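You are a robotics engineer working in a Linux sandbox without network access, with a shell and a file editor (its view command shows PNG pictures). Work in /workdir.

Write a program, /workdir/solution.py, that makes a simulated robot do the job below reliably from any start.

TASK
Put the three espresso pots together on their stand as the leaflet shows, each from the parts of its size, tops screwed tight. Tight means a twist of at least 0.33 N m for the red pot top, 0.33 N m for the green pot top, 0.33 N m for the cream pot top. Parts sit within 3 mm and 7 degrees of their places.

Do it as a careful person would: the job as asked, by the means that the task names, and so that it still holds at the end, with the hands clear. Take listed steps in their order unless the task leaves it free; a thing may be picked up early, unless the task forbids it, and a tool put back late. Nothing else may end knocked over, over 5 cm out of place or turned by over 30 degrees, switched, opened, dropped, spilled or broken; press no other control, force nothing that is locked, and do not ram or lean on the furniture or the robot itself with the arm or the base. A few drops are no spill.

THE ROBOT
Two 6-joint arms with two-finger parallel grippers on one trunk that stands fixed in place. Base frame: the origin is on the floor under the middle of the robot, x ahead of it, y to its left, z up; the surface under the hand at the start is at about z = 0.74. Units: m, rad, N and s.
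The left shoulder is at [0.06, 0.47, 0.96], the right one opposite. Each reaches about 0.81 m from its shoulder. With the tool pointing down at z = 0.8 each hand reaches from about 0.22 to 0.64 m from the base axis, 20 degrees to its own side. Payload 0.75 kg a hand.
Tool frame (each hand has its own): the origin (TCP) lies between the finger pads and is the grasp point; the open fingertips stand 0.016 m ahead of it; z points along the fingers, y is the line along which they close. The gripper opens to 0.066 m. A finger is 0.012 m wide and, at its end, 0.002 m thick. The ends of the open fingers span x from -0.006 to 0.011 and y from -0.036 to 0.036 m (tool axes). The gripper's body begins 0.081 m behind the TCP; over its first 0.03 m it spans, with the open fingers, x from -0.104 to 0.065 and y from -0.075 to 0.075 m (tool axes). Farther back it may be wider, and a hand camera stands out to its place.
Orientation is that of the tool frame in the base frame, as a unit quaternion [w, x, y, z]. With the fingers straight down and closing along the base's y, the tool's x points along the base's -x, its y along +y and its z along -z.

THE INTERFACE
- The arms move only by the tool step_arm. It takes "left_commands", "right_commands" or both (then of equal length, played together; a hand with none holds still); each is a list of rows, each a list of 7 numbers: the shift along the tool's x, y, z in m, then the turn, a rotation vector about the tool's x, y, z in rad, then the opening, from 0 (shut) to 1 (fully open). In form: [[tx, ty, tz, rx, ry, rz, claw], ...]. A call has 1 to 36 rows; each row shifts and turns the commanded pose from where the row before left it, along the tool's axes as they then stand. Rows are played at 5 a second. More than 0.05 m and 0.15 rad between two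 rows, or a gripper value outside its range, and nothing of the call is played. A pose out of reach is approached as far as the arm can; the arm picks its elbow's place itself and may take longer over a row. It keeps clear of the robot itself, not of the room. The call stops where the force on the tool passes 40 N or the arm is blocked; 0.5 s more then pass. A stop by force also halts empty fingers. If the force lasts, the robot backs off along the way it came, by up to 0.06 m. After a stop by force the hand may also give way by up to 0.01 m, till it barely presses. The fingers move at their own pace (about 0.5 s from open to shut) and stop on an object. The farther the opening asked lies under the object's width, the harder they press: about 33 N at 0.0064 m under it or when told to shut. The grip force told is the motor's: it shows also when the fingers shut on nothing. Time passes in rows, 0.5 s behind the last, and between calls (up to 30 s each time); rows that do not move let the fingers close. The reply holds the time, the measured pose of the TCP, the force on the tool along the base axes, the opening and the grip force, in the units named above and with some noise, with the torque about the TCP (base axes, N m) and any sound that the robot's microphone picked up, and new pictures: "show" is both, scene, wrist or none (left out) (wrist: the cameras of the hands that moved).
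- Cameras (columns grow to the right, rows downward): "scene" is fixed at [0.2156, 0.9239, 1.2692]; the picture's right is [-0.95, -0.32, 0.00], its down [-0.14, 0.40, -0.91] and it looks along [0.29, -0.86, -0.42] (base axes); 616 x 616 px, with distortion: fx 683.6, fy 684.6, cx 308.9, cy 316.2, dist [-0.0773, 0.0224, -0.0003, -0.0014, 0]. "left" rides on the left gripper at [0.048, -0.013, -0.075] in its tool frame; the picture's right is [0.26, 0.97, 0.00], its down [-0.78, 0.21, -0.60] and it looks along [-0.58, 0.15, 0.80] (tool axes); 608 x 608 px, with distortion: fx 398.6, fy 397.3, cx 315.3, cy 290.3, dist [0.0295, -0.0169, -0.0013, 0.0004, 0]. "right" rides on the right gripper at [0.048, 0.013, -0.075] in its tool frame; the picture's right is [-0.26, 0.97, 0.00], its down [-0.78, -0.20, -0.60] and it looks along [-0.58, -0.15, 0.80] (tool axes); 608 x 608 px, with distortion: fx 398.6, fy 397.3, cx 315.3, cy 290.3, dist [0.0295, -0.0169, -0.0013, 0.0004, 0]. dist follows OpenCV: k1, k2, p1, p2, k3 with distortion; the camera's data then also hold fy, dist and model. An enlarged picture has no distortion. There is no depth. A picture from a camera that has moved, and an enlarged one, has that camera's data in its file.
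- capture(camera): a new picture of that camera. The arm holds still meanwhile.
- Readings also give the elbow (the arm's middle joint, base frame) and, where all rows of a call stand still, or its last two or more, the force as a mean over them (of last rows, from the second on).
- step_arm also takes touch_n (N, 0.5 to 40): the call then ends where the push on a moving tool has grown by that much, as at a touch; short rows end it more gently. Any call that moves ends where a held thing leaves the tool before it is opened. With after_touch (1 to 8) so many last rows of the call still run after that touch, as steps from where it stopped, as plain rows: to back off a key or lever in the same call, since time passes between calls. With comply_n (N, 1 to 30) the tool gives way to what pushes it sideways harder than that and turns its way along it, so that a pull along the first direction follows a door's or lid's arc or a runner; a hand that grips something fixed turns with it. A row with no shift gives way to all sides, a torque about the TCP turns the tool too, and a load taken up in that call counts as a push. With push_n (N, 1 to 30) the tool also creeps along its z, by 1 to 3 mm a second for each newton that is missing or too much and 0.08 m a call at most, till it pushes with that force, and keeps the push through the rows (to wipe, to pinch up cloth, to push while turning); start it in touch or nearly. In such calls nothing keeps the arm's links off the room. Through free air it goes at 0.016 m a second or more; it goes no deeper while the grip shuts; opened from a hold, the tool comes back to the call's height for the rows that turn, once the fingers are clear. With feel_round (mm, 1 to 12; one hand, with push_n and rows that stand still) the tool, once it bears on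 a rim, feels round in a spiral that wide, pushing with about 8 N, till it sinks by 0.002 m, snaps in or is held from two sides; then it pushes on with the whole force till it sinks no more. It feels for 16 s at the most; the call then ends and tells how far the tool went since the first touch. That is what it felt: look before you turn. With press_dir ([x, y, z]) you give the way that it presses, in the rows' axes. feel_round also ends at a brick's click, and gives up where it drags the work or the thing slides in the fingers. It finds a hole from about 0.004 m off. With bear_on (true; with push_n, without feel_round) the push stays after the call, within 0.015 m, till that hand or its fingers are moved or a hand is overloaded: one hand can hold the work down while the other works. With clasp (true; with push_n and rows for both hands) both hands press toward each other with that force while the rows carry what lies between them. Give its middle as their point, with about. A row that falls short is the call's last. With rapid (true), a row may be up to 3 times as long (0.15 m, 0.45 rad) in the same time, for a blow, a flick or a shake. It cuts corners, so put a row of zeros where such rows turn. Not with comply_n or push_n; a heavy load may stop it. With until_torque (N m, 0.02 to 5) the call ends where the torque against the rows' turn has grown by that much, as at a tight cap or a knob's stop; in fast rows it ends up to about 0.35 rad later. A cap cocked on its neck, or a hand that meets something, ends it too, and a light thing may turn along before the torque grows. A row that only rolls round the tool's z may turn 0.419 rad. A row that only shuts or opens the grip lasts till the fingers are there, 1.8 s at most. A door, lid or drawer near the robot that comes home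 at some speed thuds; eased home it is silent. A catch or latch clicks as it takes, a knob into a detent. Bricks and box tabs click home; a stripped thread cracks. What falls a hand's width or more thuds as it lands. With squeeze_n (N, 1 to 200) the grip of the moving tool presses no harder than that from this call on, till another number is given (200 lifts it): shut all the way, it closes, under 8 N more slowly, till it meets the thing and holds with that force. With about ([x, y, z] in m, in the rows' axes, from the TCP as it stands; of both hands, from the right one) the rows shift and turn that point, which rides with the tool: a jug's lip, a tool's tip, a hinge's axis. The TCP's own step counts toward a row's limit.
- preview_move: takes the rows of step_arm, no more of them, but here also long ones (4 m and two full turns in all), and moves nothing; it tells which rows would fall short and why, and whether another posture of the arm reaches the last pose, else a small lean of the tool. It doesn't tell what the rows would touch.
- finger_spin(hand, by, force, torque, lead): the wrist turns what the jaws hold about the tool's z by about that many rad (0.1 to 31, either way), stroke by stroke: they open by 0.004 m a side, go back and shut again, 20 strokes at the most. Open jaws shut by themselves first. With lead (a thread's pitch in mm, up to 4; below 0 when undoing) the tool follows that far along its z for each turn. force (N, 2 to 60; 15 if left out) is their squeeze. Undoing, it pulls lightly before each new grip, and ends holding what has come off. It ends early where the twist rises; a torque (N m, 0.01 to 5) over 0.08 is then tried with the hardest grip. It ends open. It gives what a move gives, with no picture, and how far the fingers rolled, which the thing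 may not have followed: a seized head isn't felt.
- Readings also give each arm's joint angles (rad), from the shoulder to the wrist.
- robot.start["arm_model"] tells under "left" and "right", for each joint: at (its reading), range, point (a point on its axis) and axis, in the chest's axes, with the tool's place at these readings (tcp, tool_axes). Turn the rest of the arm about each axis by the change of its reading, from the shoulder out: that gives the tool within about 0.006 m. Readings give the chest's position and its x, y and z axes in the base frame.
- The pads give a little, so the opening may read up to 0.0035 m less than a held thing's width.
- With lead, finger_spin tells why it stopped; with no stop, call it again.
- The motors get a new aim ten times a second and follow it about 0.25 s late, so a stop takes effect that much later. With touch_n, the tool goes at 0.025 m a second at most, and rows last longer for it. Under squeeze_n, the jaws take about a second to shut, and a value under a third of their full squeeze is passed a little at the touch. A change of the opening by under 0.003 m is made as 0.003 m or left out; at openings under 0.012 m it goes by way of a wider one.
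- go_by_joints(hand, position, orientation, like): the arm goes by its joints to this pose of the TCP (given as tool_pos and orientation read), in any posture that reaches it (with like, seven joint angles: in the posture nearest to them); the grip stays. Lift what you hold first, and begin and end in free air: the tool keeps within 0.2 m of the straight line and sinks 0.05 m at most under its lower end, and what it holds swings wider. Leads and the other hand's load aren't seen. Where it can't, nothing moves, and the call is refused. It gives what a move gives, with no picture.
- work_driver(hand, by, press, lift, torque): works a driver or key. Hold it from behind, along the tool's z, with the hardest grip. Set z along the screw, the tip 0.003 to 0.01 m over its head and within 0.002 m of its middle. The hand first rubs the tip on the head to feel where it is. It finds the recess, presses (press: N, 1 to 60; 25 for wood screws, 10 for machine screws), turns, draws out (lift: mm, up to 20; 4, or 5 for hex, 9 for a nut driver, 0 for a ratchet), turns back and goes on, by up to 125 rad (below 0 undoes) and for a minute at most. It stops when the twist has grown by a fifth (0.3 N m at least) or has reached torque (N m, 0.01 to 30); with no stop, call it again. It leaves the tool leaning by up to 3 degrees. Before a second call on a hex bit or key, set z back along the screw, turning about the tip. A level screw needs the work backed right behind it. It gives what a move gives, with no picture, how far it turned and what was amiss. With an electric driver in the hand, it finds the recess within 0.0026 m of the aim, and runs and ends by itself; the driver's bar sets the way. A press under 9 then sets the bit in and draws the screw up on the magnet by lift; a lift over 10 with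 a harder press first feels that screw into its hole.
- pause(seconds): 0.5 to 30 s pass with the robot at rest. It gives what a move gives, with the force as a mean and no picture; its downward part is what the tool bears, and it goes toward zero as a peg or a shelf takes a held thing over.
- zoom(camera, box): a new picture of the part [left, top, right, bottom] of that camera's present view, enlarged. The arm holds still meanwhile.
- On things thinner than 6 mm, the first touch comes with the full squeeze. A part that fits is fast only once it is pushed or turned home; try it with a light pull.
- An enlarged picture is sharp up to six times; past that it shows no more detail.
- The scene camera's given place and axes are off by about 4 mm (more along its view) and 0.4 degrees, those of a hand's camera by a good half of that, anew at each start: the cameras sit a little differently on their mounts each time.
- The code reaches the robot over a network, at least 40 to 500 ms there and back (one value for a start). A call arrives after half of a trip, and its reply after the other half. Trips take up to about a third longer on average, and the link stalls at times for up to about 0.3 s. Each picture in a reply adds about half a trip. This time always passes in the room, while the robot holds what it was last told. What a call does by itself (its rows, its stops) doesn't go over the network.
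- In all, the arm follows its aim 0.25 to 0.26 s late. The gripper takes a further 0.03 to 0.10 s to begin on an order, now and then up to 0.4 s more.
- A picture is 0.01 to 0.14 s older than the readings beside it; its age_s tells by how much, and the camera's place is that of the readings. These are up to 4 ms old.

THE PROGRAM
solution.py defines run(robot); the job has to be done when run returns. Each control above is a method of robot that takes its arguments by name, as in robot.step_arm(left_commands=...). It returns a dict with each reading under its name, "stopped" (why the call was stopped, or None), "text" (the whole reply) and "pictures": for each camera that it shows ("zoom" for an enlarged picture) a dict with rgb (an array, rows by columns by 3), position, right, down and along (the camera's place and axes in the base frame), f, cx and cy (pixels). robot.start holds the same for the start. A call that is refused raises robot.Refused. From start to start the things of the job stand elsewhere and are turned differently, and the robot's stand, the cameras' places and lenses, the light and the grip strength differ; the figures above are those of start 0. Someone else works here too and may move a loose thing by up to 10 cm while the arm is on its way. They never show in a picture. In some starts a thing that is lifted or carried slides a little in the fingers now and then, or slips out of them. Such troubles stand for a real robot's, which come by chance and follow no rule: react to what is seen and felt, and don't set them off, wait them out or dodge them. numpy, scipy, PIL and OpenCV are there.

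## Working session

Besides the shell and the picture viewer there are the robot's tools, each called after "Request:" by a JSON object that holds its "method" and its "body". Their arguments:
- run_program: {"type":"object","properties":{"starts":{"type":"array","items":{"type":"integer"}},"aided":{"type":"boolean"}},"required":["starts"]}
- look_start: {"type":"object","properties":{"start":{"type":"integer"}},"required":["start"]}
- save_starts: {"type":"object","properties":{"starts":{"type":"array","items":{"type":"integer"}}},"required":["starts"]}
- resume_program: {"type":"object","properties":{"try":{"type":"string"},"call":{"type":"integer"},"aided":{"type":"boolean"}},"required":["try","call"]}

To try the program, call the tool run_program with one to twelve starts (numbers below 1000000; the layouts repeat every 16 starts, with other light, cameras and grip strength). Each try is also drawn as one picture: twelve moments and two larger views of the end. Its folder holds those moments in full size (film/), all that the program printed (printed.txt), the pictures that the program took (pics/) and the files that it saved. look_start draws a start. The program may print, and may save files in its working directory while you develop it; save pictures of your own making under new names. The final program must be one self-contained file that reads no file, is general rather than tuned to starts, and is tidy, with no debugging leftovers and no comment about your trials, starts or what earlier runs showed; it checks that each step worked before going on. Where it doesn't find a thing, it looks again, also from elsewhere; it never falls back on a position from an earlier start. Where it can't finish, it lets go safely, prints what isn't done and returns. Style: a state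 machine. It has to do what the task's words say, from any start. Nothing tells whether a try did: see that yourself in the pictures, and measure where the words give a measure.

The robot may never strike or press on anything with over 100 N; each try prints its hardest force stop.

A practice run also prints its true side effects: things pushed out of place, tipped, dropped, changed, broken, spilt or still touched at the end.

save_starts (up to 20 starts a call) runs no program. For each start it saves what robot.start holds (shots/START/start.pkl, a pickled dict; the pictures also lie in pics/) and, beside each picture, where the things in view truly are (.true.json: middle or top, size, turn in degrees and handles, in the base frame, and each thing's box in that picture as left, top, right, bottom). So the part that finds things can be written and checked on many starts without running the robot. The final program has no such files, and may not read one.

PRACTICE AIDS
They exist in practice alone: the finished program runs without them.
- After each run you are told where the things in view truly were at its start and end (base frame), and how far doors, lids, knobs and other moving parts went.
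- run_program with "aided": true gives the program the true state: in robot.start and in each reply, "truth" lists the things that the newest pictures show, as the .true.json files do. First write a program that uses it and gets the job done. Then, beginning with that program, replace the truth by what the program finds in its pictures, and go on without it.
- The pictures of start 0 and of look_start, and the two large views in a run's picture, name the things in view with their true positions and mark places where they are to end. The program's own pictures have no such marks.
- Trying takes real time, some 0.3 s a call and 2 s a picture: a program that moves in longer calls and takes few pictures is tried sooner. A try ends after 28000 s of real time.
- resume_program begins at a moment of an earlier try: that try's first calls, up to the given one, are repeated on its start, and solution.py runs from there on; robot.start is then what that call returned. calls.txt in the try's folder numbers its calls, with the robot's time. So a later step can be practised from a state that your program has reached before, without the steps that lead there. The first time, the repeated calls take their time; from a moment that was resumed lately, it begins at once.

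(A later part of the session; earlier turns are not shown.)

```bash
cd /workdir; cat src/50_hand.py src/60_plan.py
```

```text
# ---------------------------------------------------------------- an arm with its camera

class Hand(Arm):
    """An arm that looks with its camera."""

    def __init__(self, robot, side):
        super().__init__(robot, side)
        self.lens = robot.start["pictures"][side]
        self.sightings, self.parked = [], False
        self.load, self.load_pose = None, None

    def look(self, at=None, radius=None):
        """A new view; enlarged to this radius round a point, if one is given."""
        camera = self.pose() @ self.mount
        if at is None:
            picture = self.robot.capture(camera=self.side)["pictures"][self.side]
        else:
            whole = View(self.lens, camera)
            half = int(np.clip(radius * whole.scale(at), 60, whole.size.min() // 2))
            column, row = np.clip(whole.project(at), half, whole.size - half).astype(int).tolist()
            box = [column - half, row - half, column + half, row + half]
            picture = self.robot.zoom(camera=self.side, box=box)["pictures"]["zoom"]
        return self.view_of(picture)

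    def view_of(self, picture):
        view = View(picture, self.pose() @ self.mount)
        view.hand, view.joints = self, self.q.copy()
        view.cover([apply(self.pose(), hull) for hull in Fingers(self.opening).hulls()])
        return view

    def points(self):
        """Points of the fingers and of what they hold, in the tool frame."""
        held = [apply(self.load_pose, self.load.points())] if self.load else []
        return np.vstack([Fingers(self.claw * FULL_OPENING if self.claw else self.opening).points()] + held)

    def find_mount(self, picture):
        """Corrects the camera's place on the gripper by where it sees the fingers. True if it saw them well."""
        fingers, view = Fingers(self.opening), View(picture, self.mount)
        start = slid(fingers, np.eye(4), [view], 12 * MM)[0]
        fit = Fit(fingers, np.eye(4), [4 * MM] * 3 + [0.003] * 3, [view],
                  np.array([5, 4, 3, 2, 1, 0.6]) * MM, start=start)
        if fit.support > 0.6:
            self.mount = inverse(fit.pose) @ self.mount
        return fit.support > 0.6

    def facing(self, target, distance, orientation):
        """The tool pose in this orientation that has the target between the fingertips in the picture."""
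        eye = self.mount[:3, 3]
        pose = orientation.copy()
        pose[:3, 3] = target - orientation[:3, :3] @ (eye + distance * unit(Fingers.TIP + [6 * MM, 0, 0] - eye))
        return pose

    def heading_to(self, point):
        return np.arctan2(point[1] - self.shoulder[1], point[0] - self.shoulder[0])


class Calibration:
    """The errors of both arms, and the stand's place, from sightings of the stand."""

    OFFSETS = [12, 12, 12, 40, 40, 40]
    FLEX = [10] * 6
    BASE = [10, 5, 2, 3, 3, 1]
    MOUNT = [0.5, 0.3, 0.4, 1.5, 2, 1]
    SPREAD = np.array([OFFSETS, FLEX, BASE, MOUNT]) * 1e-3
    USUAL_FLEX = np.array([0, -5, -8, -6, 4, 0]) * 1e-3

    def __init__(self, hands, stand):
        self.hands, self.stand, self.first = hands, stand, stand
        self.mounts = [hand.mount for hand in hands]
        self.values = np.zeros(3 + 24 * len(hands))

    def add(self, view, fit):
        """Notes where the stand was relative to the camera, and how sure that is."""
        axes = np.kron(np.eye(2), view.pose[:3, :3])
        doubt = np.linalg.inv(fit.information + np.eye(6)) + np.diag([0.4 * MM] * 3 + [0.0015] * 3) ** 2
        weight = np.linalg.cholesky(np.linalg.inv(axes.T @ doubt @ axes)).T
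        view.hand.sightings.append((view.joints, inverse(view.pose) @ fit.pose, weight))

    def adopt(self, values):
        self.values = values
        self.stand = nudged(self.first, np.array([values[0], values[1], 0, 0, 0, values[2] * 4]) * 0.03)
        for hand, mount, own in zip(self.hands, self.mounts, values[3:].reshape(-1, 4, 6) * self.SPREAD):
            hand.offsets, hand.flex = own[0], own[1] + self.USUAL_FLEX
            hand.base = nudged(shift(*hand.shoulder), own[2]) @ shift(*-hand.shoulder)
            hand.mount = nudged(np.eye(4), own[3]) @ mount

    def misses(self, values):
        self.adopt(values)
        found = [values]
        for hand in self.hands:
            if hand.sightings:
                joints, seen, weights = map(np.array, zip(*hand.sightings))
                expected = inverse(hand.pose(joints) @ hand.mount) @ self.stand
                twist = Rotation.from_matrix(seen[:, :3, :3] @ np.swapaxes(expected[:, :3, :3], 1, 2)).as_rotvec()
                found.append((weights @ np.c_[seen[:, :3, 3] - expected[:, :3, 3], twist][..., None]).ravel())
        return np.concatenate(found)

    def solve(self):
        values = self.values
        for width in (100, 5, 3, 3):
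            misses = self.misses(values)
            slope = np.stack([self.misses(values + step) - misses for step in np.eye(len(values)) * 1e-5], 1) / 1e-5
            weights = np.where(np.arange(len(misses)) < len(values), 1, 1 / (1 + (misses / width) ** 2))
            values = values - np.linalg.solve(slope.T @ (slope * weights[:, None]), slope.T @ (weights * misses))
        self.adopt(values)


# ---------------------------------------------------------------- planning

Transfer = namedtuple("Transfer", "cost hand grasp place final")
Strokes = namedtuple("Strokes", "cost hand heading lean half")


def box_points(*spans):
    """Points on the faces of a box given in mm."""
    axes = [np.linspace(low, high, int((high - low) / 28) + 2) for low, high in spans]
    return np.array([point for point in itertools.product(*axes) if any(map(tuple.__contains__, spans, point))]) * MM


class Room:
    """Where everything is, and how well a hand can work there."""

    WALL, TALLEST, DETOUR = 0.88, TABLE + 85 * MM, 1.8
    BODY = np.vstack([box_points((-24, 30), (-76, 76), (-104, -72)), box_points((45, 65), (-26, 26), (-92, -67)),
                      box_points((-110, -45), (-30, 30), (-142, -92)), box_points((-38, 36), (-38, 38), (-220, -125))])

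    def __init__(self):
        self.stand, self.seats, self.leaflet, self.bare = None, [], None, []
        self.parts = {(kind, size): kind(size) for kind in STEPS + (Cup,) for size in range(3)}

    def known(self, *without):
        return [part for part in self.parts.values() if part.pose is not None and part not in without]

    def pot(self, size):
        """The parts of a pot that are in their places, from the bottom up."""
        return [self.parts[kind, size] for kind in STEPS if self.parts[kind, size].placed]

    def set_stand(self, pose):
        self.stand = pose
        self.seats = [Body(ring, pose @ shift(*seat)) for ring, seat in zip(Stand.RINGS, Stand.SEATS)]

    def seat_of(self, part):
        return self.parts[part.RESTS_ON, part.size] if part.RESTS_ON else self.seats[part.size]

    def place_of(self, part):
        """Where a part belongs: upright, on the axis of what takes it."""
        seat = self.seat_of(part)
        return shift(*apply(seat.pose, [0, 0, seat.shape.height])) @ shift(z=part.level) @ turn(Z, yaw_of(seat.pose))

    def clearance(self, points, without=()):
        """The least distance from each set of points to the wall, the leaflet and the parts."""
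        least = (self.WALL - points[..., X]).min(-1)
        if self.leaflet is not None:
            x, y, z = np.moveaxis(apply(inverse(self.leaflet @ Leaflet.FACE), points), -1, 0)
            least = np.minimum(least, np.max([-x, np.abs(y) - Leaflet.HALF_WIDTH, z - Leaflet.HEIGHT], 0).min(-1))
        for part in self.known(*without):
            close = (length(points - part.pose[:3, 3]) < 0.14).any(-1)
            if close.any():
                least[close] = np.minimum(least[close], part.distance(points[close]).min(-1))
        return least

    def hand_clearance(self, poses, opening, touched=(), floor=BOARD):
        """The clearance of a hand at each pose. The fingers may be near the touched parts and the floor."""
        fingers, body = apply(poses, Fingers(opening).points()), apply(poses, self.BODY)
        least = np.min([self.clearance(fingers, touched) + 3 * MM, self.clearance(body), body[..., Z].min(-1) - BOARD], 0)
        return np.where(fingers[..., Z].min(-1) < floor, -1, least)

    def effort(self, hand, poses, opening, touched=(), floor=BOARD):
        """How awkward each pose is for a hand: stretched, near a joint's end, or near things. Infinite if impossible."""
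        q = hand.joints(np.stack([poses, shift(z=30 * MM) @ poses]))
        margin, cost = hand.margin(q).min(0), np.full(len(poses), np.inf)
        able = margin > 0.04
        if able.any():
            gap = self.hand_clearance(poses[able], opening, touched, floor)
            cost[able] = (3 * np.maximum(1.3 - q[0, able, 2], 0) ** 2 + 2 * np.maximum(0.25 - margin[able], 0)
                          + 0.03 * length(q[0, able, 3::2]) + 0.02 * length((q[0, able] - hand.q)[:, 3::2])
                          + np.where(gap > 4 * MM, np.maximum(1 - gap / (16 * MM), 0), np.inf))
        return cost

    def taking(self, hand, part, pose, grasps):
        """The effort of each grasp (in the part's frame) of a part at a pose."""
        touched = [part] + [other for other in self.pot(part.size) if length(other.pose[:2, 3] - pose[:2, 3]) < 20 * MM]
        return self.effort(hand, pose @ grasps, part.width + 14 * MM, touched, min(part.lowest(pose) - 2 * MM, BOARD + 8 * MM))

    def putting(self, hand, part, place, grasp, spins):
        """The least effort of bringing a part, held by a grasp, to a place, and the place turned accordingly."""
        places = place @ turn(Z, spins)
        cost = self.taking(hand, part, place, turn(Z, spins) @ grasp)
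        return cost.min(), places[cost.argmin()]

    def transfer(self, hand, part, pose, place, final, spins):
        """The easiest way for a hand to take a part from a pose to a place."""
        best, weight = Transfer(np.inf, hand, None, None, final), 1.5 if final else 1
        for pitch in sorted(part.PITCHES, key=abs):
            awkward = part.AWKWARD * pitch ** 2 + 0.2 * max(-pitch, 0)
            for grasps in part.grasps(pitch) if awkward < best.cost else ():
                cost = awkward + self.taking(hand, part, pose, grasps)
                if cost.min() < best.cost:
                    further, turned = self.putting(hand, part, place, grasps[cost.argmin()], spins)
                    if cost.min() + weight * further < best.cost:
                        best = Transfer(cost.min() + weight * further, hand, grasps[cost.argmin()], turned, final)
        return best

    def spots(self, part):
        """Free places, on the stand's deck or the bare table, at which a part can be set down on its way."""
        rings = np.array([ring.radius for ring in Stand.RINGS])
        found = [self.stand @ shift(*spot) for spot in Stand.SPOTS
                 if not lying(part.pose) and (length(Stand.SEATS - spot) - rings).min() > part.shape.radius + 2 * MM]
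        found = [pose for pose in found if not near(self.known(part), pose, 60 * MM)]
        for pose in self.bare:
            if len(found) < 8 and all(length(pose[:2, 3] - other[:2, 3]) > 0.07 for other in found):
                found += [] if near(self.known(part), pose, 0.11) else [pose]
        return found

    def route(self, hands, part):
        """The next transfer of a part: to its place or, where that is much easier, to a spot for a new grip."""
        place = self.place_of(part)
        best = min((self.transfer(hand, part, part.pose, place, True, part.SPINS) for hand in hands), key=lambda way: way.cost)
        stops = [(spot, part.SPINS) for spot in self.spots(part)]
        if lying(part.pose):
            stops += [(spot @ turn(Z, spin) @ part.restings()[0], [0]) for spot, _ in stops[:4] for spin in SPINS[::2]]
        for stop, spins in stops if best.cost > self.DETOUR + 0.5 else ():
            way = min((self.transfer(hand, part, part.pose, stop, False, spins) for hand in hands), key=lambda way: way.cost)
            for hand in hands if way.cost + self.DETOUR < best.cost else ():
                cost = way.cost + self.DETOUR + self.transfer(hand, part, way.place, place, True, part.SPINS).cost
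                best = way._replace(cost=cost) if cost < best.cost else best
        return best

    def strokes(self, hands, top):
        """The easiest way to turn a top with the fingers spread inside its rim."""
        ways = []
        for hand, lean, aside in itertools.product(hands, np.arange(0, 0.9, 0.05), (0, -0.2, 0.2)):
            way = Strokes(0, hand, hand.heading_to(top.pose[:3, 3]) + aside, lean, np.clip(0.2 / (lean + 0.01), 0.42, 0.9))
            cost = self.effort(hand, top.spread(way, np.linspace(-1, 1, 5)), top.span, self.pot(top.size))
            ways.append(way._replace(cost=cost.max() + 0.6 * lean ** 2 + abs(aside)))
        return min(ways, key=lambda way: way.cost)

    def pinch(self, hand, boiler, way):
        """The easiest tool pose for a pinch of a boiler's neck that closes along a way."""
        found = []
        for pitch in np.arange(-4, 10) / 10:
            poses = shift(z=5.5 * MM) @ boiler.pose @ boiler.grasps(pitch)[0]
            cost = self.effort(hand, poses, FULL_OPENING, self.pot(boiler.size))
            cost += pitch ** 2 + 4 * (1 - np.abs(poses[:, :2, Y] @ way))
            found.append((cost.min(), poses[cost.argmin()]))
        return min(found, key=lambda one: one[0])[1]

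    def vantage(self, hand, pose, thing, hiders=()):
        """A tool pose a little above this one, from which the camera sees much of a thing."""
        offsets = np.array(list(itertools.product((-50, -25, 0, 25, 50), (-50, -25, 0, 25, 50), (20, 45, 70)))) * MM
        poses = np.array([shift(*offset) for offset in offsets]) @ pose
        points = np.vstack([hand.points(), self.BODY])
        gaps = np.minimum(*(self.clearance(apply(ends, points), [hand.load]) for ends in (poses, (poses + pose) / 2)))
        able = (hand.margin(hand.joints(poses)) > 0.02) & (gaps > min(gaps.max(), 8 * MM) - MM)
        view, best, most = hand.view_of(hand.lens), shift(z=20 * MM) @ pose, 0
        for tool, offset in zip(poses[able], offsets[able]):
            view.pose = tool @ hand.mount
            load = [Body(hand.load.shape, tool @ hand.load_pose)] if hand.load else []
            slant = length(unit(view.eye - apply(thing.pose, [0, 0, thing.shape.height]))[:2])
            worth = len(Outline(thing.shape, thing.pose, view, load + list(hiders)).local)
            worth *= (1 - 3 * length(offset)) * min(1, 0.5 + slant)
            best, most = (tool, worth) if worth > most else (best, most)
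        return best

    def path(self, hand, pose):
        """The lowest joint path to a pose that keeps clear of what is known, and above what may be unknown."""
        shares = np.linspace(0, 1, 41)[:, None]
        line = hand.q + (hand.joints(pose) - hand.q) * np.clip(1.4 * shares - 0.2, 0, 1)
        hump = np.clip(4 * np.minimum(shares, 1 - shares), 0, 1)
        points, best, least = np.vstack([hand.points(), self.BODY]), None, np.inf
        for lift, fold in sorted(itertools.product((0, 0.05, 0.1, 0.15, 0.2, 0.3, 0.4, 0.55, 0.7), (0, 0.25, 0.5)), key=sum):
            path = np.clip(line + hump * [0, -lift - fold / 2, fold, 0, -fold / 2, 0], *JOINT_RANGE)
            poses = hand.pose(path)
            swept, tools = apply(poses, points), poses[:, :3, 3]
            gaps = np.stack([self.clearance(swept, [hand.load]), swept[..., Z].min(-1) - self.TALLEST])
            wanted = np.minimum(*(gaps[:, [end]] - 2 * MM + 0.3 * length(tools - tools[end]) for end in (0, -1)))
            lack = (np.minimum(wanted, (15 if hand.load else 35) * MM) - gaps).max()
            best, least = (path, lack) if lack < least else (best, least)
            if least <= 0:
                break
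        return np.vstack([hand.q, best])
```

```bash
cd /workdir; cat src/30_vision.py src/40_shapes.py src/42_parts.py
```

```text
# ---------------------------------------------------------------- pictures and edge fitting

FINE = np.array([2.5, 1.5, 1, 0.6, 0.5]) * MM


class View:
    """A picture with its camera's pose, and the part of it that the fingers cover."""

    def __init__(self, picture, pose):
        self.rgb, self.pose = picture["rgb"], pose
        self.focal = np.array([picture["f"], picture.get("fy", picture["f"])])
        self.centre = np.array([picture["cx"], picture["cy"]])
        self.distortion = np.array(picture.get("dist", np.zeros(5)), float)
        self.size = np.array(self.rgb.shape[1::-1])
        self.image, self.blurs = cv2.GaussianBlur(self.rgb.astype(np.float32), (0, 0), 0.8), {}
        self.covered = np.zeros(self.rgb.shape[:2], np.uint8)

    @property
    def eye(self):
        return self.pose[:3, 3]

    def project(self, points):
        local = (np.asarray(points) - self.eye) @ self.pose[:3, :3]
        depth = np.maximum(local[..., 2], 5 * MM)
        x, y = local[..., 0] / depth, local[..., 1] / depth
        k1, k2, p1, p2, k3 = self.distortion
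        r2 = np.minimum(x * x + y * y, 2.0)
        gain = 1 + r2 * (k1 + r2 * (k2 + r2 * k3))
        return np.stack([x * gain + 2 * p1 * x * y + p2 * (r2 + 2 * x * x),
                         y * gain + p1 * (r2 + 2 * y * y) + 2 * p2 * x * y], -1) * self.focal + self.centre

    def scale(self, point):
        """Pixels per metre at a point."""
        return self.focal[0] / max((point - self.eye) @ self.pose[:3, 2], 0.02)

    def blurred(self, width):
        level = max(0, round(np.log2(width)))
        if level not in self.blurs:
            self.blurs[level] = cv2.GaussianBlur(self.rgb, (0, 0), 0.6 * 2 ** level)
        return self.blurs[level]

    def cover(self, hulls):
        for hull in hulls:
            corners = np.clip(self.project(hull), -20000, 20000).astype(np.int32)
            cv2.fillConvexPoly(self.covered, cv2.convexHull(corners), 1)

    def shows(self, pixels):
        inside = np.all((pixels > 3) & (pixels < self.size - 4), axis=-1)
        index = np.clip(pixels, 0, self.size - 1).astype(int)
        return inside & (self.covered[index[..., 1], index[..., 0]] == 0)

    def sample(self, pixels, image=None):
        grid = np.asarray(pixels, np.float32)
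        grid = grid if grid.ndim == 3 else grid[None]
        values = cv2.remap(self.image if image is None else image, grid[..., 0], grid[..., 1], cv2.INTER_LINEAR,
                           borderMode=cv2.BORDER_REPLICATE).astype(np.float32)
        return values if np.ndim(pixels) == 3 else values[0]

    def find_edges(self, pixels, normals, signed, reach):
        """Offset along each normal to the likeliest edge within reach, and its strength."""
        steps = np.arange(-reach - 1.5, reach + 1.51, 0.5)
        line = pixels[:, None] + normals[:, None] * steps[:, None]
        side = normals[:, None, ::-1] * [1.5, -1.5]
        profile = sum(self.sample(line + k * side) for k in (-1, 0, 1)) / 3
        change = profile[:, 2:] - profile[:, :-2]
        slope = np.where(signed[:, None], change.mean(2), length(change) / np.sqrt(3))
        middle, steps = slope[:, 1:-1], steps[2:-2]
        peak = (middle >= slope[:, :-2]) & (middle > slope[:, 2:]) & (middle > 1.0)
        merit = np.where(peak, np.abs(middle) ** 0.7 * np.exp(-0.5 * (1.3 * steps / reach) ** 2), 0)
        row, best = np.arange(len(pixels)), merit.argmax(1)
        a, b, c = (slope[row, best + k] for k in range(3))
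        return steps[best] + 0.25 * (a - c) / np.minimum(a - 2 * b + c, -1e-6), np.where(merit.max(1) > 0, b, 0)


def hidden(points, eye, hiders):
    found = np.zeros(len(points), bool)
    for hider in hiders:
        back = inverse(hider.pose)
        found |= hider.shape.hides(apply(back, points), apply(back, eye), 1 * MM)
    return found


class Outline:
    """The edges of a shape that one view should show, as points with normals in the picture.

    A shape lists an edge point as nine numbers: its place, its tangent, and the direction
    of the brighter side (zero if that may be either).
    """

    def __init__(self, shape, pose, view, hiders=()):
        edges = shape.edges(apply(inverse(pose), view.eye))
        points = apply(pose, edges[:, :3])
        keep = view.shows(view.project(points))
        keep[keep] = ~hidden(points[keep], view.eye, hiders)
        self.view, self.local = view, edges[keep, :3]
        self.pixels = view.project(points[keep])
        along, bright = (view.project(apply(pose, self.local + 1e-4 * edges[keep, k:k + 3])) - self.pixels
                         for k in (3, 6))
        self.normals = unit(along)[:, ::-1] * [1, -1]
        self.normals[(bright * self.normals).sum(1) < 0] *= -1
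        self.signed = edges[keep, 6:].any(1)
        self.offsets, self.strengths = np.zeros((2, len(self.local)))

    def search(self, reach):
        if len(self.local):
            self.offsets, self.strengths = self.view.find_edges(self.pixels, self.normals, self.signed, reach)
        return self

    def misses(self, pose):
        """Distances in pixels from the edges found to the shape at this pose."""
        return ((self.view.project(apply(pose, self.local)) - self.pixels) * self.normals).sum(1) - self.offsets


def slid(shape, pose, views, reach, hiders=(), axes=np.eye(3)):
    """The pose slid along the first two axes to where the views show the shape's edges best, and that merit."""
    step = max(0.5 * MM, reach / 16, 1 / max(view.scale(pose[:3, 3]) for view in views))
    grid = np.array(list(itertools.product(np.arange(-reach, reach + step / 2, step), repeat=2)))
    merit, count = np.zeros(len(grid)), 10
    for view in views:
        outline = Outline(shape, pose, view, hiders)
        if len(outline.local):
            points, width = apply(pose, outline.local), max(1.0, step * view.scale(pose[:3, 3]))
            slope = np.stack([view.project(points + MM * axes[:, k]) - outline.pixels for k in (X, Y)], 1) / MM
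            pixels, across = outline.pixels[:, None] + grid @ slope, outline.normals[:, None] * width
            change = view.sample(pixels + across, view.blurred(width)) - view.sample(pixels - across, view.blurred(width))
            strength = np.where(outline.signed[:, None], change.mean(2), 0.8 * length(change) / np.sqrt(3))
            merit += np.tanh(strength / 25).sum(0)
            count += len(points)
    best = np.argmax(merit * (1 - 0.1 * (length(grid) / reach) ** 2))
    return shift(*(axes[:, :2] @ grid[best])) @ pose, merit[best] / count


class Fit:
    """Pose of a shape that best matches the edges in some views, held near a prior by its spread.

    The spread gives standard deviations of a step (shift, turn) in the given axes.
    """

    def __init__(self, shape, prior, spread, views, reaches, hiders=(), start=None, axes=np.eye(3)):
        self.pose = prior if start is None else start
        stiffness = np.kron(np.eye(2), axes.T) / np.array(spread)[:, None]
        for reach in reaches:
            pixels = [max(1.5, reach * view.scale(self.pose[:3, 3])) for view in views]
            self.outlines = [Outline(shape, self.pose, v, hiders).search(p) for v, p in zip(views, pixels)]
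            counts = [len(outline.local) for outline in self.outlines]
            soft = np.repeat(np.maximum(np.array(pixels) / 5, 0.5), counts)
            strengths = np.concatenate([outline.strengths for outline in self.outlines])
            trust = np.clip(strengths / 8, 0, 1) * 0.1 / soft ** 2
            slope = np.stack([self.misses(nudged(self.pose, step)) for step in np.eye(6) * 1e-6], 1)
            slope = (slope - self.misses(self.pose)[:, None]) / 1e-6
            for width in (4, 2, 1, 1):
                misses = self.misses(self.pose)
                weights = trust / (1 + (misses / soft / width) ** 2) ** 1.5
                self.information = slope.T @ (slope * weights[:, None])
                pull = slope.T @ (weights * misses) + stiffness.T @ stiffness @ between(prior, self.pose)
                self.pose = nudged(self.pose, -np.linalg.solve(self.information + stiffness.T @ stiffness, pull))
        self.count = len(strengths)
        hits = np.clip(strengths / 5, 0, 1) * np.exp(-0.5 * (self.misses(self.pose) / (1.6 * soft)) ** 2)
        self.support = hits.sum() / (self.count + 10)

    def misses(self, pose):
        return np.concatenate([outline.misses(pose) for outline in self.outlines])


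def surest(fits):
    return max(fits, key=lambda fit: fit.support)


def line_edge(start, end, bright=(0, 0, 0), count=20):
    start, end = np.array(start, float), np.array(end, float)
    shares = (np.arange(count)[:, None] + 0.5) / count
    return np.hstack([start + shares * (end - start), np.tile([*unit(end - start), *bright], (count, 1))])


def ring_edge(radius, height, outward=0, upward=0, sides=0, count=60):
    """A level circle or polygon; the brighter side lies so far outward and upward of it."""
    angle = (np.arange(count) + 0.5) * 2 * np.pi / count
    facing = angle - wrapped(angle - np.pi / sides, 2 * np.pi / sides) if sides else angle
    radius = radius * np.cos(np.pi / sides) / np.cos(angle - facing) if sides else radius
    cos, sin, one = np.cos(facing), np.sin(facing), np.ones(count)
    return np.stack([radius * np.cos(angle), radius * np.sin(angle), height * one, -sin, cos, 0 * one,
                     outward * cos, outward * sin, upward * one], 1)


# ---------------------------------------------------------------- shapes

class Fingers:
    """Both fingers at an opening, in the tool frame. Lengths of one finger are in mm from its inner face."""

    TIP = np.array([3.0, 0, 16]) * MM
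    BLADE = [(-1.8, 0, 16), (7.8, 0, 16), (7.8, 2.2, 16), (-1.8, 2.2, 16),
             (-19, 4.7, -32), (-19, 23, -32), (22, 4.7, -32), (18, 23, -32)]
    KNUCKLE = [(x, y, z) for y in (6.5, 27) for x, z in ((-19, -32), (16, -32), (24, -42), (28, -54), (20, -70), (-27, -58))]

    def __init__(self, opening):
        self.opening = opening

    def both(self, points):
        points = np.array(points) * MM + [0, self.opening / 2, 0]
        return points, points * [1, -1, 1]

    def hulls(self, margin=0.7 * MM):
        return [hull + margin * np.sign(hull - hull.mean(0)) for hull in self.both(self.BLADE) + self.both(self.KNUCKLE)]

    def points(self):
        blade = np.linspace(self.BLADE[:4], np.array(self.BLADE)[[4, 6, 7, 5]], 5).reshape(-1, 3)
        return np.vstack(self.both(np.vstack([blade, self.KNUCKLE])))

    def edges(self, eye):
        corners = self.both([(4.7, 0, 16), (-0.7, 0, 16), (-2.6, 0.2, 13.7), (-18.3, 4.56, -30),
                             (8.42, 2.95, 14), (13.25, 13.42, -10)])
        return np.vstack([edge for side, c in zip((1, -1), corners) for edge in (
            line_edge(c[0], c[1], (0, -side, 1), 10), line_edge(c[2], c[3], (-1, -side, 0), 30),
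            line_edge(c[4], c[5], (0, side, 1), 30))])


class Body:
    """A shape at a pose."""

    def __init__(self, shape, pose):
        self.shape, self.pose = shape, pose


class Ring:
    """A ring seat of the stand; the origin lies on the deck in its middle."""

    TOP, WALL, BEVEL = 6 * MM, 4.5 * MM, 0.75 * MM

    def __init__(self, size):
        self.radius, self.height = (37.6 + 4 * size) * MM, 0.0

    def edges(self, eye):
        found = []
        for radius, facing in ((self.radius, 1), (self.radius - self.WALL, -1)):
            for height, upward in ((self.TOP - self.BEVEL, 1), (self.BEVEL, -1)):
                ring = ring_edge(radius, height, upward=upward)
                found.append(ring[facing * (unit(ring[:, :2]) * unit(eye - ring[:, :3])[:, :2]).sum(1) > 0.15])
        return np.vstack(found)


class Stand:
    """The board with its three ring seats; the origin lies under its middle."""

    HALF, DECK = np.array([125, 108.5]) * MM, 12 * MM
    RINGS = [Ring(size) for size in range(3)]
    SEATS = np.array([(-72.0, -55.25, 12), (68.27, -53.25, 12), (0.17, 55.13, 12)]) * MM
    SPOTS = np.array([(-88, 70, 12), (88, 70, 12), (-3, -78, 12)]) * MM

    def edges(self, eye):
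        found = [ring.edges(eye - seat) + np.r_[seat, np.zeros(6)] for ring, seat in zip(self.RINGS, self.SEATS)]
        corners = np.array([(1, 1), (-1, 1), (-1, -1), (1, -1)]) * (self.HALF - 0.6 * MM)
        for a, b in zip(corners, np.roll(corners, -1, 0)):
            outward = unit(a + b)
            if outward @ (eye[:2] - a) < 0:
                found.append(line_edge([*a, self.DECK], [*b, self.DECK], [*outward, 0], 40))
        return np.vstack(found)


class Leaflet:
    """The leaning card; the origin lies under the middle of its lower edge."""

    FACE = shift(z=4 * MM) @ turn(Y, 30 * DEG)
    HALF_WIDTH, HEIGHT = 211 * MM, 300 * MM
    CORNERS = apply(FACE, np.array([(0, 1, 1), (0, 1, 0), (0, -1, 0), (0, -1, 1)]) * [0, HALF_WIDTH, HEIGHT])

    def edges(self, eye):
        return np.vstack([line_edge(a, b, count=40) for a, b in zip(self.CORNERS, self.CORNERS[1:])])


class Lathe:
    """A part that is round or ten-sided about its z axis, with the origin under its middle.

    All is given in mm. slices: (height, inner radius, outer radius) from bottom to top;
    faceted: the heights between which it is ten-sided; rims: (radius, height, outward, upward)
    as for ring_edge; flanks: (radius, height, radius, height, outward) of walls seen in outline;
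    ribs: (radius, height, radius, height) of the edges between the ten sides.
    """

    def __init__(self, slices, rims, flanks=(), faceted=(0, 0), ribs=()):
        self.slices, self.faceted = np.array(slices) * MM, np.array(faceted) * MM
        self.rims, self.flanks = rims, flanks
        self.height, self.radius = self.slices[-1, 0], self.slices[:, 2].max()
        self.levels = np.unique(np.r_[self.slices[:, 0], np.arange(0, self.height, 4 * MM)])
        corners = turn(Z, np.arange(10) * np.pi / 5)[:, :3, :3] * MM
        self.rings = np.vstack(
            [ring_edge(r * MM, z * MM, outward, upward, 10 * self.is_faceted(z * MM), 60 if r > 6 else 16)
             for r, z, outward, upward in rims]
            + [line_edge(corner @ [r0, 0, z0], corner @ [r1, 0, z1], count=5) for r0, z0, r1, z1 in ribs for corner in corners])

    def is_faceted(self, height):
        return (height > self.faceted[0]) & (height < self.faceted[1])

    def walls(self, heights):
        return (np.interp(heights, self.slices[:, 0], self.slices[:, k]) for k in (1, 2))

    def hides(self, points, eye, margin):
        """Which points have this part between them and the eye."""
        rays = eye - points
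        share = (self.levels - points[:, 2:]) / (rays[:, 2:] + 1e-9)
        passed, z = (share < 1) & (share * np.abs(rays[:, 2:]) > 0.3 * MM), self.levels
        if abs(eye[Z] - self.height / 2) < length(eye[:2]):
            abreast = -(points * rays)[:, :2].sum(1, keepdims=True) / (rays[:, :2] ** 2).sum(1, keepdims=True)
            more = abreast + np.linspace(-1, 1, 7) * self.radius / length(rays)[:, None]
            heights = points[:, 2:] + more * rays[:, 2:]
            passed = np.hstack([passed, (more * length(rays)[:, None] > 3 * MM) & (heights > 0) & (heights < self.height)])
            share, z = np.hstack([share, more]), np.hstack([np.broadcast_to(z, share.shape), heights])
        x, y = (points[:, k:k + 1] + share * rays[:, k:k + 1] for k in (X, Y))
        facet = np.cos(wrapped(np.arctan2(y, x) - np.pi / 10, np.pi / 5)) / np.cos(np.pi / 10)
        radius = np.hypot(x, y) * np.where(self.is_faceted(z), facet, 1)
        inner, outer = self.walls(z)
        outside, within = passed & (radius > outer + margin), passed & (radius < inner - margin)
        starts_outside = np.hypot(points[:, 0], points[:, 1]) > np.mean([*self.walls(points[:, 2])], 0) + margin
        starts_outside &= points[:, 2] < self.height - 4 * MM
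        return (passed & ~outside & ~within).any(1) | ((outside.any(1) | starts_outside) & within.any(1))

    def edges(self, eye):
        found = [self.rings]
        bearing, distance = np.arctan2(eye[1], eye[0]), np.hypot(eye[0], eye[1])
        for r0, z0, r1, z1, outward in self.flanks:
            cosine = (r0 * MM + (eye[2] - z0 * MM) * (r1 - r0) / (z1 - z0)) / (distance + 1e-9)
            for angle in bearing + np.arccos(cosine) * np.array([1, -1]) if abs(cosine) < 1 else ():
                out = np.array([np.cos(angle), np.sin(angle), 0])
                found.append(line_edge((r0 * out + [0, 0, z0]) * MM, (r1 * out + [0, 0, z1]) * MM, outward * out, 10))
        found = np.vstack(found)
        return found[~self.hides(found[:, :3], eye, 0)]


# ---------------------------------------------------------------- the parts

SIZES = ("small", "medium", "large")
SPINS = np.arange(20) * np.pi / 10

# Colours, as the ranges of log(red / green) and log(blue / green).
METAL = (-0.04, 0.08), (-0.12, 0.04)
RED = (0.6, 5.0), (-0.8, 0.5)
GREEN = (-1.5, -0.25), (-0.6, -0.15)
CREAM = (0.0, 0.26), (-0.45, -0.06)
BROWN = (0.22, 0.45), (-0.7, -0.38)


class Part:
    """A thing on the table. Lengths in the class attributes are in mm.

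    LIFTS: the heights over the table at which it may stand. TOPPLED: the tilts, in degrees, at which it may lie.
    LEAST: the support from which a fit counts as a find. PATCH: where its colour is taken, as shares
    of its first rim. SQUEEZE: the grip in N. ENTRY: the height over its place at which it is still free.
    """

    LIFTS, TOPPLED, LEAST, PATCH, COLOURS = (0, 4, 8, 12), (), 0.4, (0.4, 0.7), (METAL,) * 3
    PLAY = 0.002, 0.0005, 0.002, 0.01, 0.15, 0.05
    STOP, ASKEW, level, bite, nose, tight = -1, ((2, 5),), 0.0, 0.0, 0.0, True
    RESTS_ON, SQUEEZE, ENTRY, PITCHES, AWKWARD, SPINS = None, 10, 8, np.arange(-16, 22) / 20, 1.0, SPINS

    def __init__(self, size):
        self.size, self.name = size, f"{SIZES[size]} {type(self).__name__.lower()}"
        self.pose, self.placed, self.setbacks = None, False, 0
        self.shape = self.held_shape = self.form(4 * size, 8 * size)
        self.middle = np.array([0, 0, self.shape.height * 0.7])

    def colours(self, pose, view):
        """Pixels of its own colour in a view. On its side, what does not face upward may mirror the table."""
        if lying(pose):
            heights = np.linspace(0.15, 0.8, 16) * self.shape.height
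            facing = unit((unit(view.eye - pose[:3, 3]) + [0, 0, 1]) @ pose[:3, :2])
            patch = np.c_[np.outer([*self.shape.walls(heights)][1], facing), heights]
        else:
            radius, height = np.array(self.shape.rims[0][:2]) * MM
            patch = np.vstack([ring_edge(radius * share, height, count=16)[:, :3] for share in self.PATCH])
        pixels = view.project(apply(pose, patch))
        return list(view.sample(pixels)[view.shows(pixels)])

    def likeness(self, colours):
        """How well some pixels agree with its colour, from 0 to 1."""
        if not colours:
            return 0.0
        red, green, blue = np.median(colours, 0) + 1
        hue, (low, high) = np.log([red / green, blue / green]), np.transpose(self.COLOURS[self.size])
        return np.exp(-0.5 * (length(hue - np.clip(hue, low, high)) / 0.08) ** 2)

    def oriented(self, pose, views):
        """The pose turned to agree with the views; most parts look the same all round."""
        return pose

    def points(self):
        return np.vstack([ring_edge(radius, height, count=8)[:, :3] for height, _, radius in self.shape.slices])

    def levelled(self, pose):
        """The pose made upright about its first rim, if it nearly is."""
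        rim = shift(z=self.shape.rims[0][1] * MM)
        return shift(*(pose @ rim)[:3, 3]) @ turn(Z, yaw_of(pose)) @ inverse(rim) if tilt_of(pose) < 4 * DEG else pose

    def over(self):
        """The height over a grasp at which the fingertips are clear of it."""
        return self.shape.radius + 10 * MM if lying(self.pose) else self.depth + self.bite + 7 * MM

    def hover(self):
        """The height over its place at which it is clear of what takes it."""
        return max(self.ENTRY * MM, -self.level) + 6 * MM

    def lowest(self, pose):
        """The height of its lowest point at a pose."""
        return pose[2, 3] + (self.shape.slices[:, 0] * pose[2, 2] - self.shape.slices[:, 2] * np.sin(tilt_of(pose))).min()

    def distance(self, points):
        """How far points are from the cylinder round it."""
        local = apply(inverse(self.pose), points)
        return np.maximum(np.hypot(local[..., X], local[..., Y]) - self.shape.radius,
                          np.abs(local[..., Z] - self.shape.height / 2) - self.shape.height / 2)

    def restings(self):
        """Its poses when it has toppled onto the origin."""
        poses = [turn(Y, tilt * DEG) @ turn(Z, np.pi / 10) for tilt in self.TOPPLED]
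        return [shift(*-apply(pose, self.middle)[:2], -self.lowest(pose)) @ pose for pose in poses]

    def clashes(self, pose, other):
        """Whether it would be in the other part's place at this pose."""
        apart = length((apply(pose, self.middle) - apply(other.pose, other.middle))[:2])
        return apart < 0.7 * (self.shape.radius + other.shape.radius) and {type(self), type(other)} != {Cup, Basket}

    def grasps(self, pitch):
        """Sets of like tool poses in the part's frame. The pads touch it at a depth under its top, a bite behind their tips."""
        pad = Fingers.TIP + [2 * MM * np.sin(2 * pitch), 0, -self.bite]
        return [turn(Z, SPINS) @ shift(z=self.shape.height - self.depth) @ tool_down(0, pitch) @ shift(*-pad)]


class Boiler(Part):
    TOPPLED, SQUEEZE, ENTRY = (101,), 20, 9

    def form(self, wider, taller):
        neck, base, top = 22.65 + wider, 32 + wider, 50 + taller
        self.width, self.depth, self.bite = 2 * neck * MM, 2.5 * MM, 5.5 * MM
        return Lathe([(0, 0, base), (2.5, 0, base), (top - 14.1, neck - 4.4, neck + 1.5), (top - 14, neck - 4.4, neck + 2.4),
                      (top - 10.6, neck - 4.4, neck + 2.4), (top - 10.5, neck - 4.4, neck), (top, neck - 4.4, neck)],
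                     [(neck - 4.4, top, 1, 0), (neck, top, 0, 0), (neck + 2.4, top - 10.6, 0, 0), (base, 2.5, 0, 0)],
                     faceted=(-1, top - 14.05), ribs=[(base + 0.05, 2.5, neck + 1.55, top - 14.1)])


class Basket(Part):
    LIFTS, TOPPLED, LEAST, SQUEEZE = (0, 8, 11), (64, 76), 0.4, 10
    ENTRY, STOP, RESTS_ON, PITCHES, AWKWARD = 19, 19, Boiler, np.r_[np.arange(-18, 19) / 10, 0.85, 0.95], 0.7
    ASKEW = (2, 5), (10, 19)

    def form(self, wider, taller):
        flange, cup, top = 21.9 + wider, 17.3 + wider, 46 + taller
        floor, neck = top - 20.5, top - 32
        self.width, self.depth, self.bite = 2 * flange * MM, 4 * MM, 7 * MM
        self.level, self.nose = (4.5 - top) * MM, floor * MM
        return Lathe([(0, 0, 4.5), (neck, 0, 4.5), (floor, 0, cup), (floor + 0.1, cup - 1.2, cup), (top - 4.3, cup - 1.2, cup),
                      (top - 4.2, cup - 1.2, flange), (top - 3.2, cup - 1.2, flange), (top - 3.1, cup - 1.2, cup),
                      (top, cup - 1.2, cup)],
                     [(cup - 1.4, top, 1, 0), (flange - 0.15, top - 3.2, 0, 0), (cup - 0.15, floor, 0, 0), (4.5, 0, 0, 0)],
                     [(4.5, 0, 4.5, neck, 0), (4.5, neck, cup, floor, 0), (cup, floor, cup, top - 5, 0)])


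class Gasket(Part):
    LIFTS, LEAST, PATCH = (0, 8, 15), 0.45, (0.91,)
    ENTRY, STOP, RESTS_ON, level, PLAY = 5.5, 5.5, Basket, -3.5 * MM, (0.003, 0.001, 0.003, 0.1, 0.1, 0.1)

    def __init__(self, size):
        """In the fingers it may be brighter or darker than what is behind it."""
        super().__init__(size)
        outer, inner = (rim[0] for rim in self.shape.rims)
        self.held_shape = Lathe([(0.7, inner, outer), (3.2, inner, outer)],
                                [(radius, z, 0, 0) for z in (3.2, 0.75) for radius in (outer, inner)])

    def form(self, wider, taller):
        outer = 22.5 + wider
        self.width, self.depth = 4.5 * MM, 2.7 * MM
        return Lathe([(0, outer - 4.5, outer), (3.5, outer - 4.5, outer)], [(outer, 3.3, -1, 0), (outer - 4.5, 3.3, 1, 0)])

    def grasps(self, pitch):
        """It is taken by its wall, so that it stays round."""
        wall, height = self.shape.radius - self.width / 2, (0.8 + 3.5 * abs(np.sin(pitch))) * MM
        return [turn(Z, SPINS) @ shift(z=height) @ tool_down(0, pitch) @ shift(y=side * wall) @ shift(*-Fingers.TIP) for side in (1, -1)]


class Disc(Part):
    LIFTS, LEAST, SQUEEZE = (0, 8, 15), 0.55, 8
    ENTRY, STOP, RESTS_ON, level = 4.3, 4.3, Basket, -3 * MM

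    def form(self, wider, taller):
        outer = 22.5 + wider
        self.width, self.depth, self.bite = 2 * outer * MM, 0.5 * MM, 3.3 * MM
        return Lathe([(0, 0, outer - 7.5), (2.9, 0, outer - 7.5), (3, 0, outer), (4, 0, outer)], [(outer - 0.45, 4, 0, 0)])


class Top(Part):
    """Its frame is turned so that the handle is at the middle of the last side."""

    TOPPLED, COLOURS, SQUEEZE, ENTRY = (86,), (RED, GREEN, CREAM), 200, 13
    RESTS_ON, PITCHES, AWKWARD, HANDLE = Boiler, np.arange(-8, 9) / 10, 2.0, -np.pi / 10
    PLAY = 0.002, 0.002, 0.002, 0.05, 0.05, 0.05

    def form(self, wider, taller):
        rim, waist, collar, top = 31.05 + wider, 24.5 + wider, 26.6 + wider, 63 + taller
        self.width, self.depth, self.slope = 2.6 * MM, 14 * MM, np.arctan2(rim - waist, top - 18)
        self.level, self.span, self.tight = -3.5 * MM, (2 * rim - 26) * MM, False
        self.turned, self.twists = 0.0, []
        return Lathe([(0, 0, collar), (16, 0, collar), (17.9, 0, waist), (18, waist - 2.55, waist), (top, rim - 2.55, rim)],
                     [(rim, top, 0, 0), (rim - 2.55, top, 1, 0), (collar, 0.5, 0, 0), (waist + 0.05, 18.4, 0, 0)],
                     faceted=(17.5, top + 1), ribs=[(waist + 0.1, 18.5, rim + 0.05, top)])

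    def grasps(self, pitch):
        """It is too wide for the gripper, and is taken by a side that has neither handle nor spout."""
        wall = (self.shape.radius - self.width / 2) * np.cos(np.pi / 10) - self.depth * np.tan(self.slope)
        sides = turn(Z, self.HANDLE + np.array([1, 2, 3, 4, 6, 7, 8, 9]) * np.pi / 5)
        return [sides @ shift(wall, 0, self.shape.height - self.depth) @ turn(Y, self.slope) @ turn(Z, way * np.pi / 2)
                @ shift(x=8 * MM * np.sin(pitch)) @ tool_down(0, pitch) @ shift(*-Fingers.TIP) for way in (1, -1)]

    def oriented(self, pose, views):
        """The pose turned by whole sides, so that the handle is where the views show a dark grey stripe."""
        poses, score = pose @ turn(Z, SPINS[::2]), np.r_[0.1, np.zeros(9)]
        stripes = [(self.shape.radius + out * MM, side * MM, self.shape.height - 7 * MM)
                   for side in (-10, 0, 10) for out in (8, 12, 16, 20)]
        for view in views:
            pixels = view.project(apply(poses @ turn(Z, self.HANDLE), stripes))
            left, middle, right = np.log(view.sample(pixels) + 8).reshape(10, 3, 4, 3).swapaxes(0, 1)
            darker = np.clip(np.minimum(left.max(-1), right.max(-1)) - middle.max(-1), -0.1, 0.6)
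            score += ((darker * (np.ptp(middle, axis=-1) < 0.35) - 0.1) * view.shows(pixels)[:, 4:8]).mean(1)
        return poses[score.argmax()]

    def distance(self, points):
        handle = apply(self.pose @ turn(Z, self.HANDLE), [self.shape.radius + 12 * MM, 0, self.shape.height - 15 * MM])
        return np.minimum(super().distance(points), length(points - handle) - 20 * MM)

    def rises(self):
        """By how much the twist of each stroke lay over that of the first, free-running ones."""
        return np.array(self.twists) - (np.median(self.twists[:5]) if self.twists else 0)

    @staticmethod
    def hub(lean):
        """The point of the tool that stays in the middle of the rim while the spread fingers turn the top."""
        return np.array([2 + 12 * lean, 0, 0]) * MM

    def spread(self, way, shares):
        """The tool poses at these shares (from 1 to -1) of a stroke."""
        rim = shift(*apply(self.pose, [0, 0, self.shape.height]))
        return rim @ tool_down(way.heading + way.half * np.asarray(shares), way.lean) @ shift(*-self.hub(way.lean))


class Lid(Part):
    LIFTS, LEAST, PATCH, COLOURS, SQUEEZE = (0, 4, 8), 0.45, (0.55, 0.8), (RED, GREEN, CREAM), 20
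    RESTS_ON, level, SPINS, ENTRY = Top, -6 * MM, SPINS[::2], 9

    def form(self, wider, taller):
        rim = 31 + wider
        self.width, self.depth, self.bite = 15 * MM, 4 * MM, 7 * MM
        return Lathe([(0, 0, rim - 4.5), (5.9, 0, rim - 4.5), (6, 0, rim), (8.1, 0, rim), (17, 0, 5.5), (31.2, 0, 7.6), (33, 0, 4)],
                     [(rim, 8.1, 0, 0), (7.6, 31.2, 1, 0)], [(5.5, 18, 7.6, 31.2, 1)], faceted=(5.95, 15))


class Cup(Part):
    """A holder on the tray: no part of a pot, but in the way."""

    LIFTS, LEAST, COLOURS = (8,), 0.5, (BROWN,) * 3

    def form(self, wider, taller):
        outer, top = 19.2 + wider, 27 + taller
        return Lathe([(0, outer - 4, outer), (top, outer - 4, outer)],
                     [(outer - 4, top, 1, 0), (outer, top, 0, 0), (outer, 0.3, 0, 0)], [(outer, 0, outer, top, 0)])


STEPS = Boiler, Basket, Gasket, Disc, Top, Lid
```

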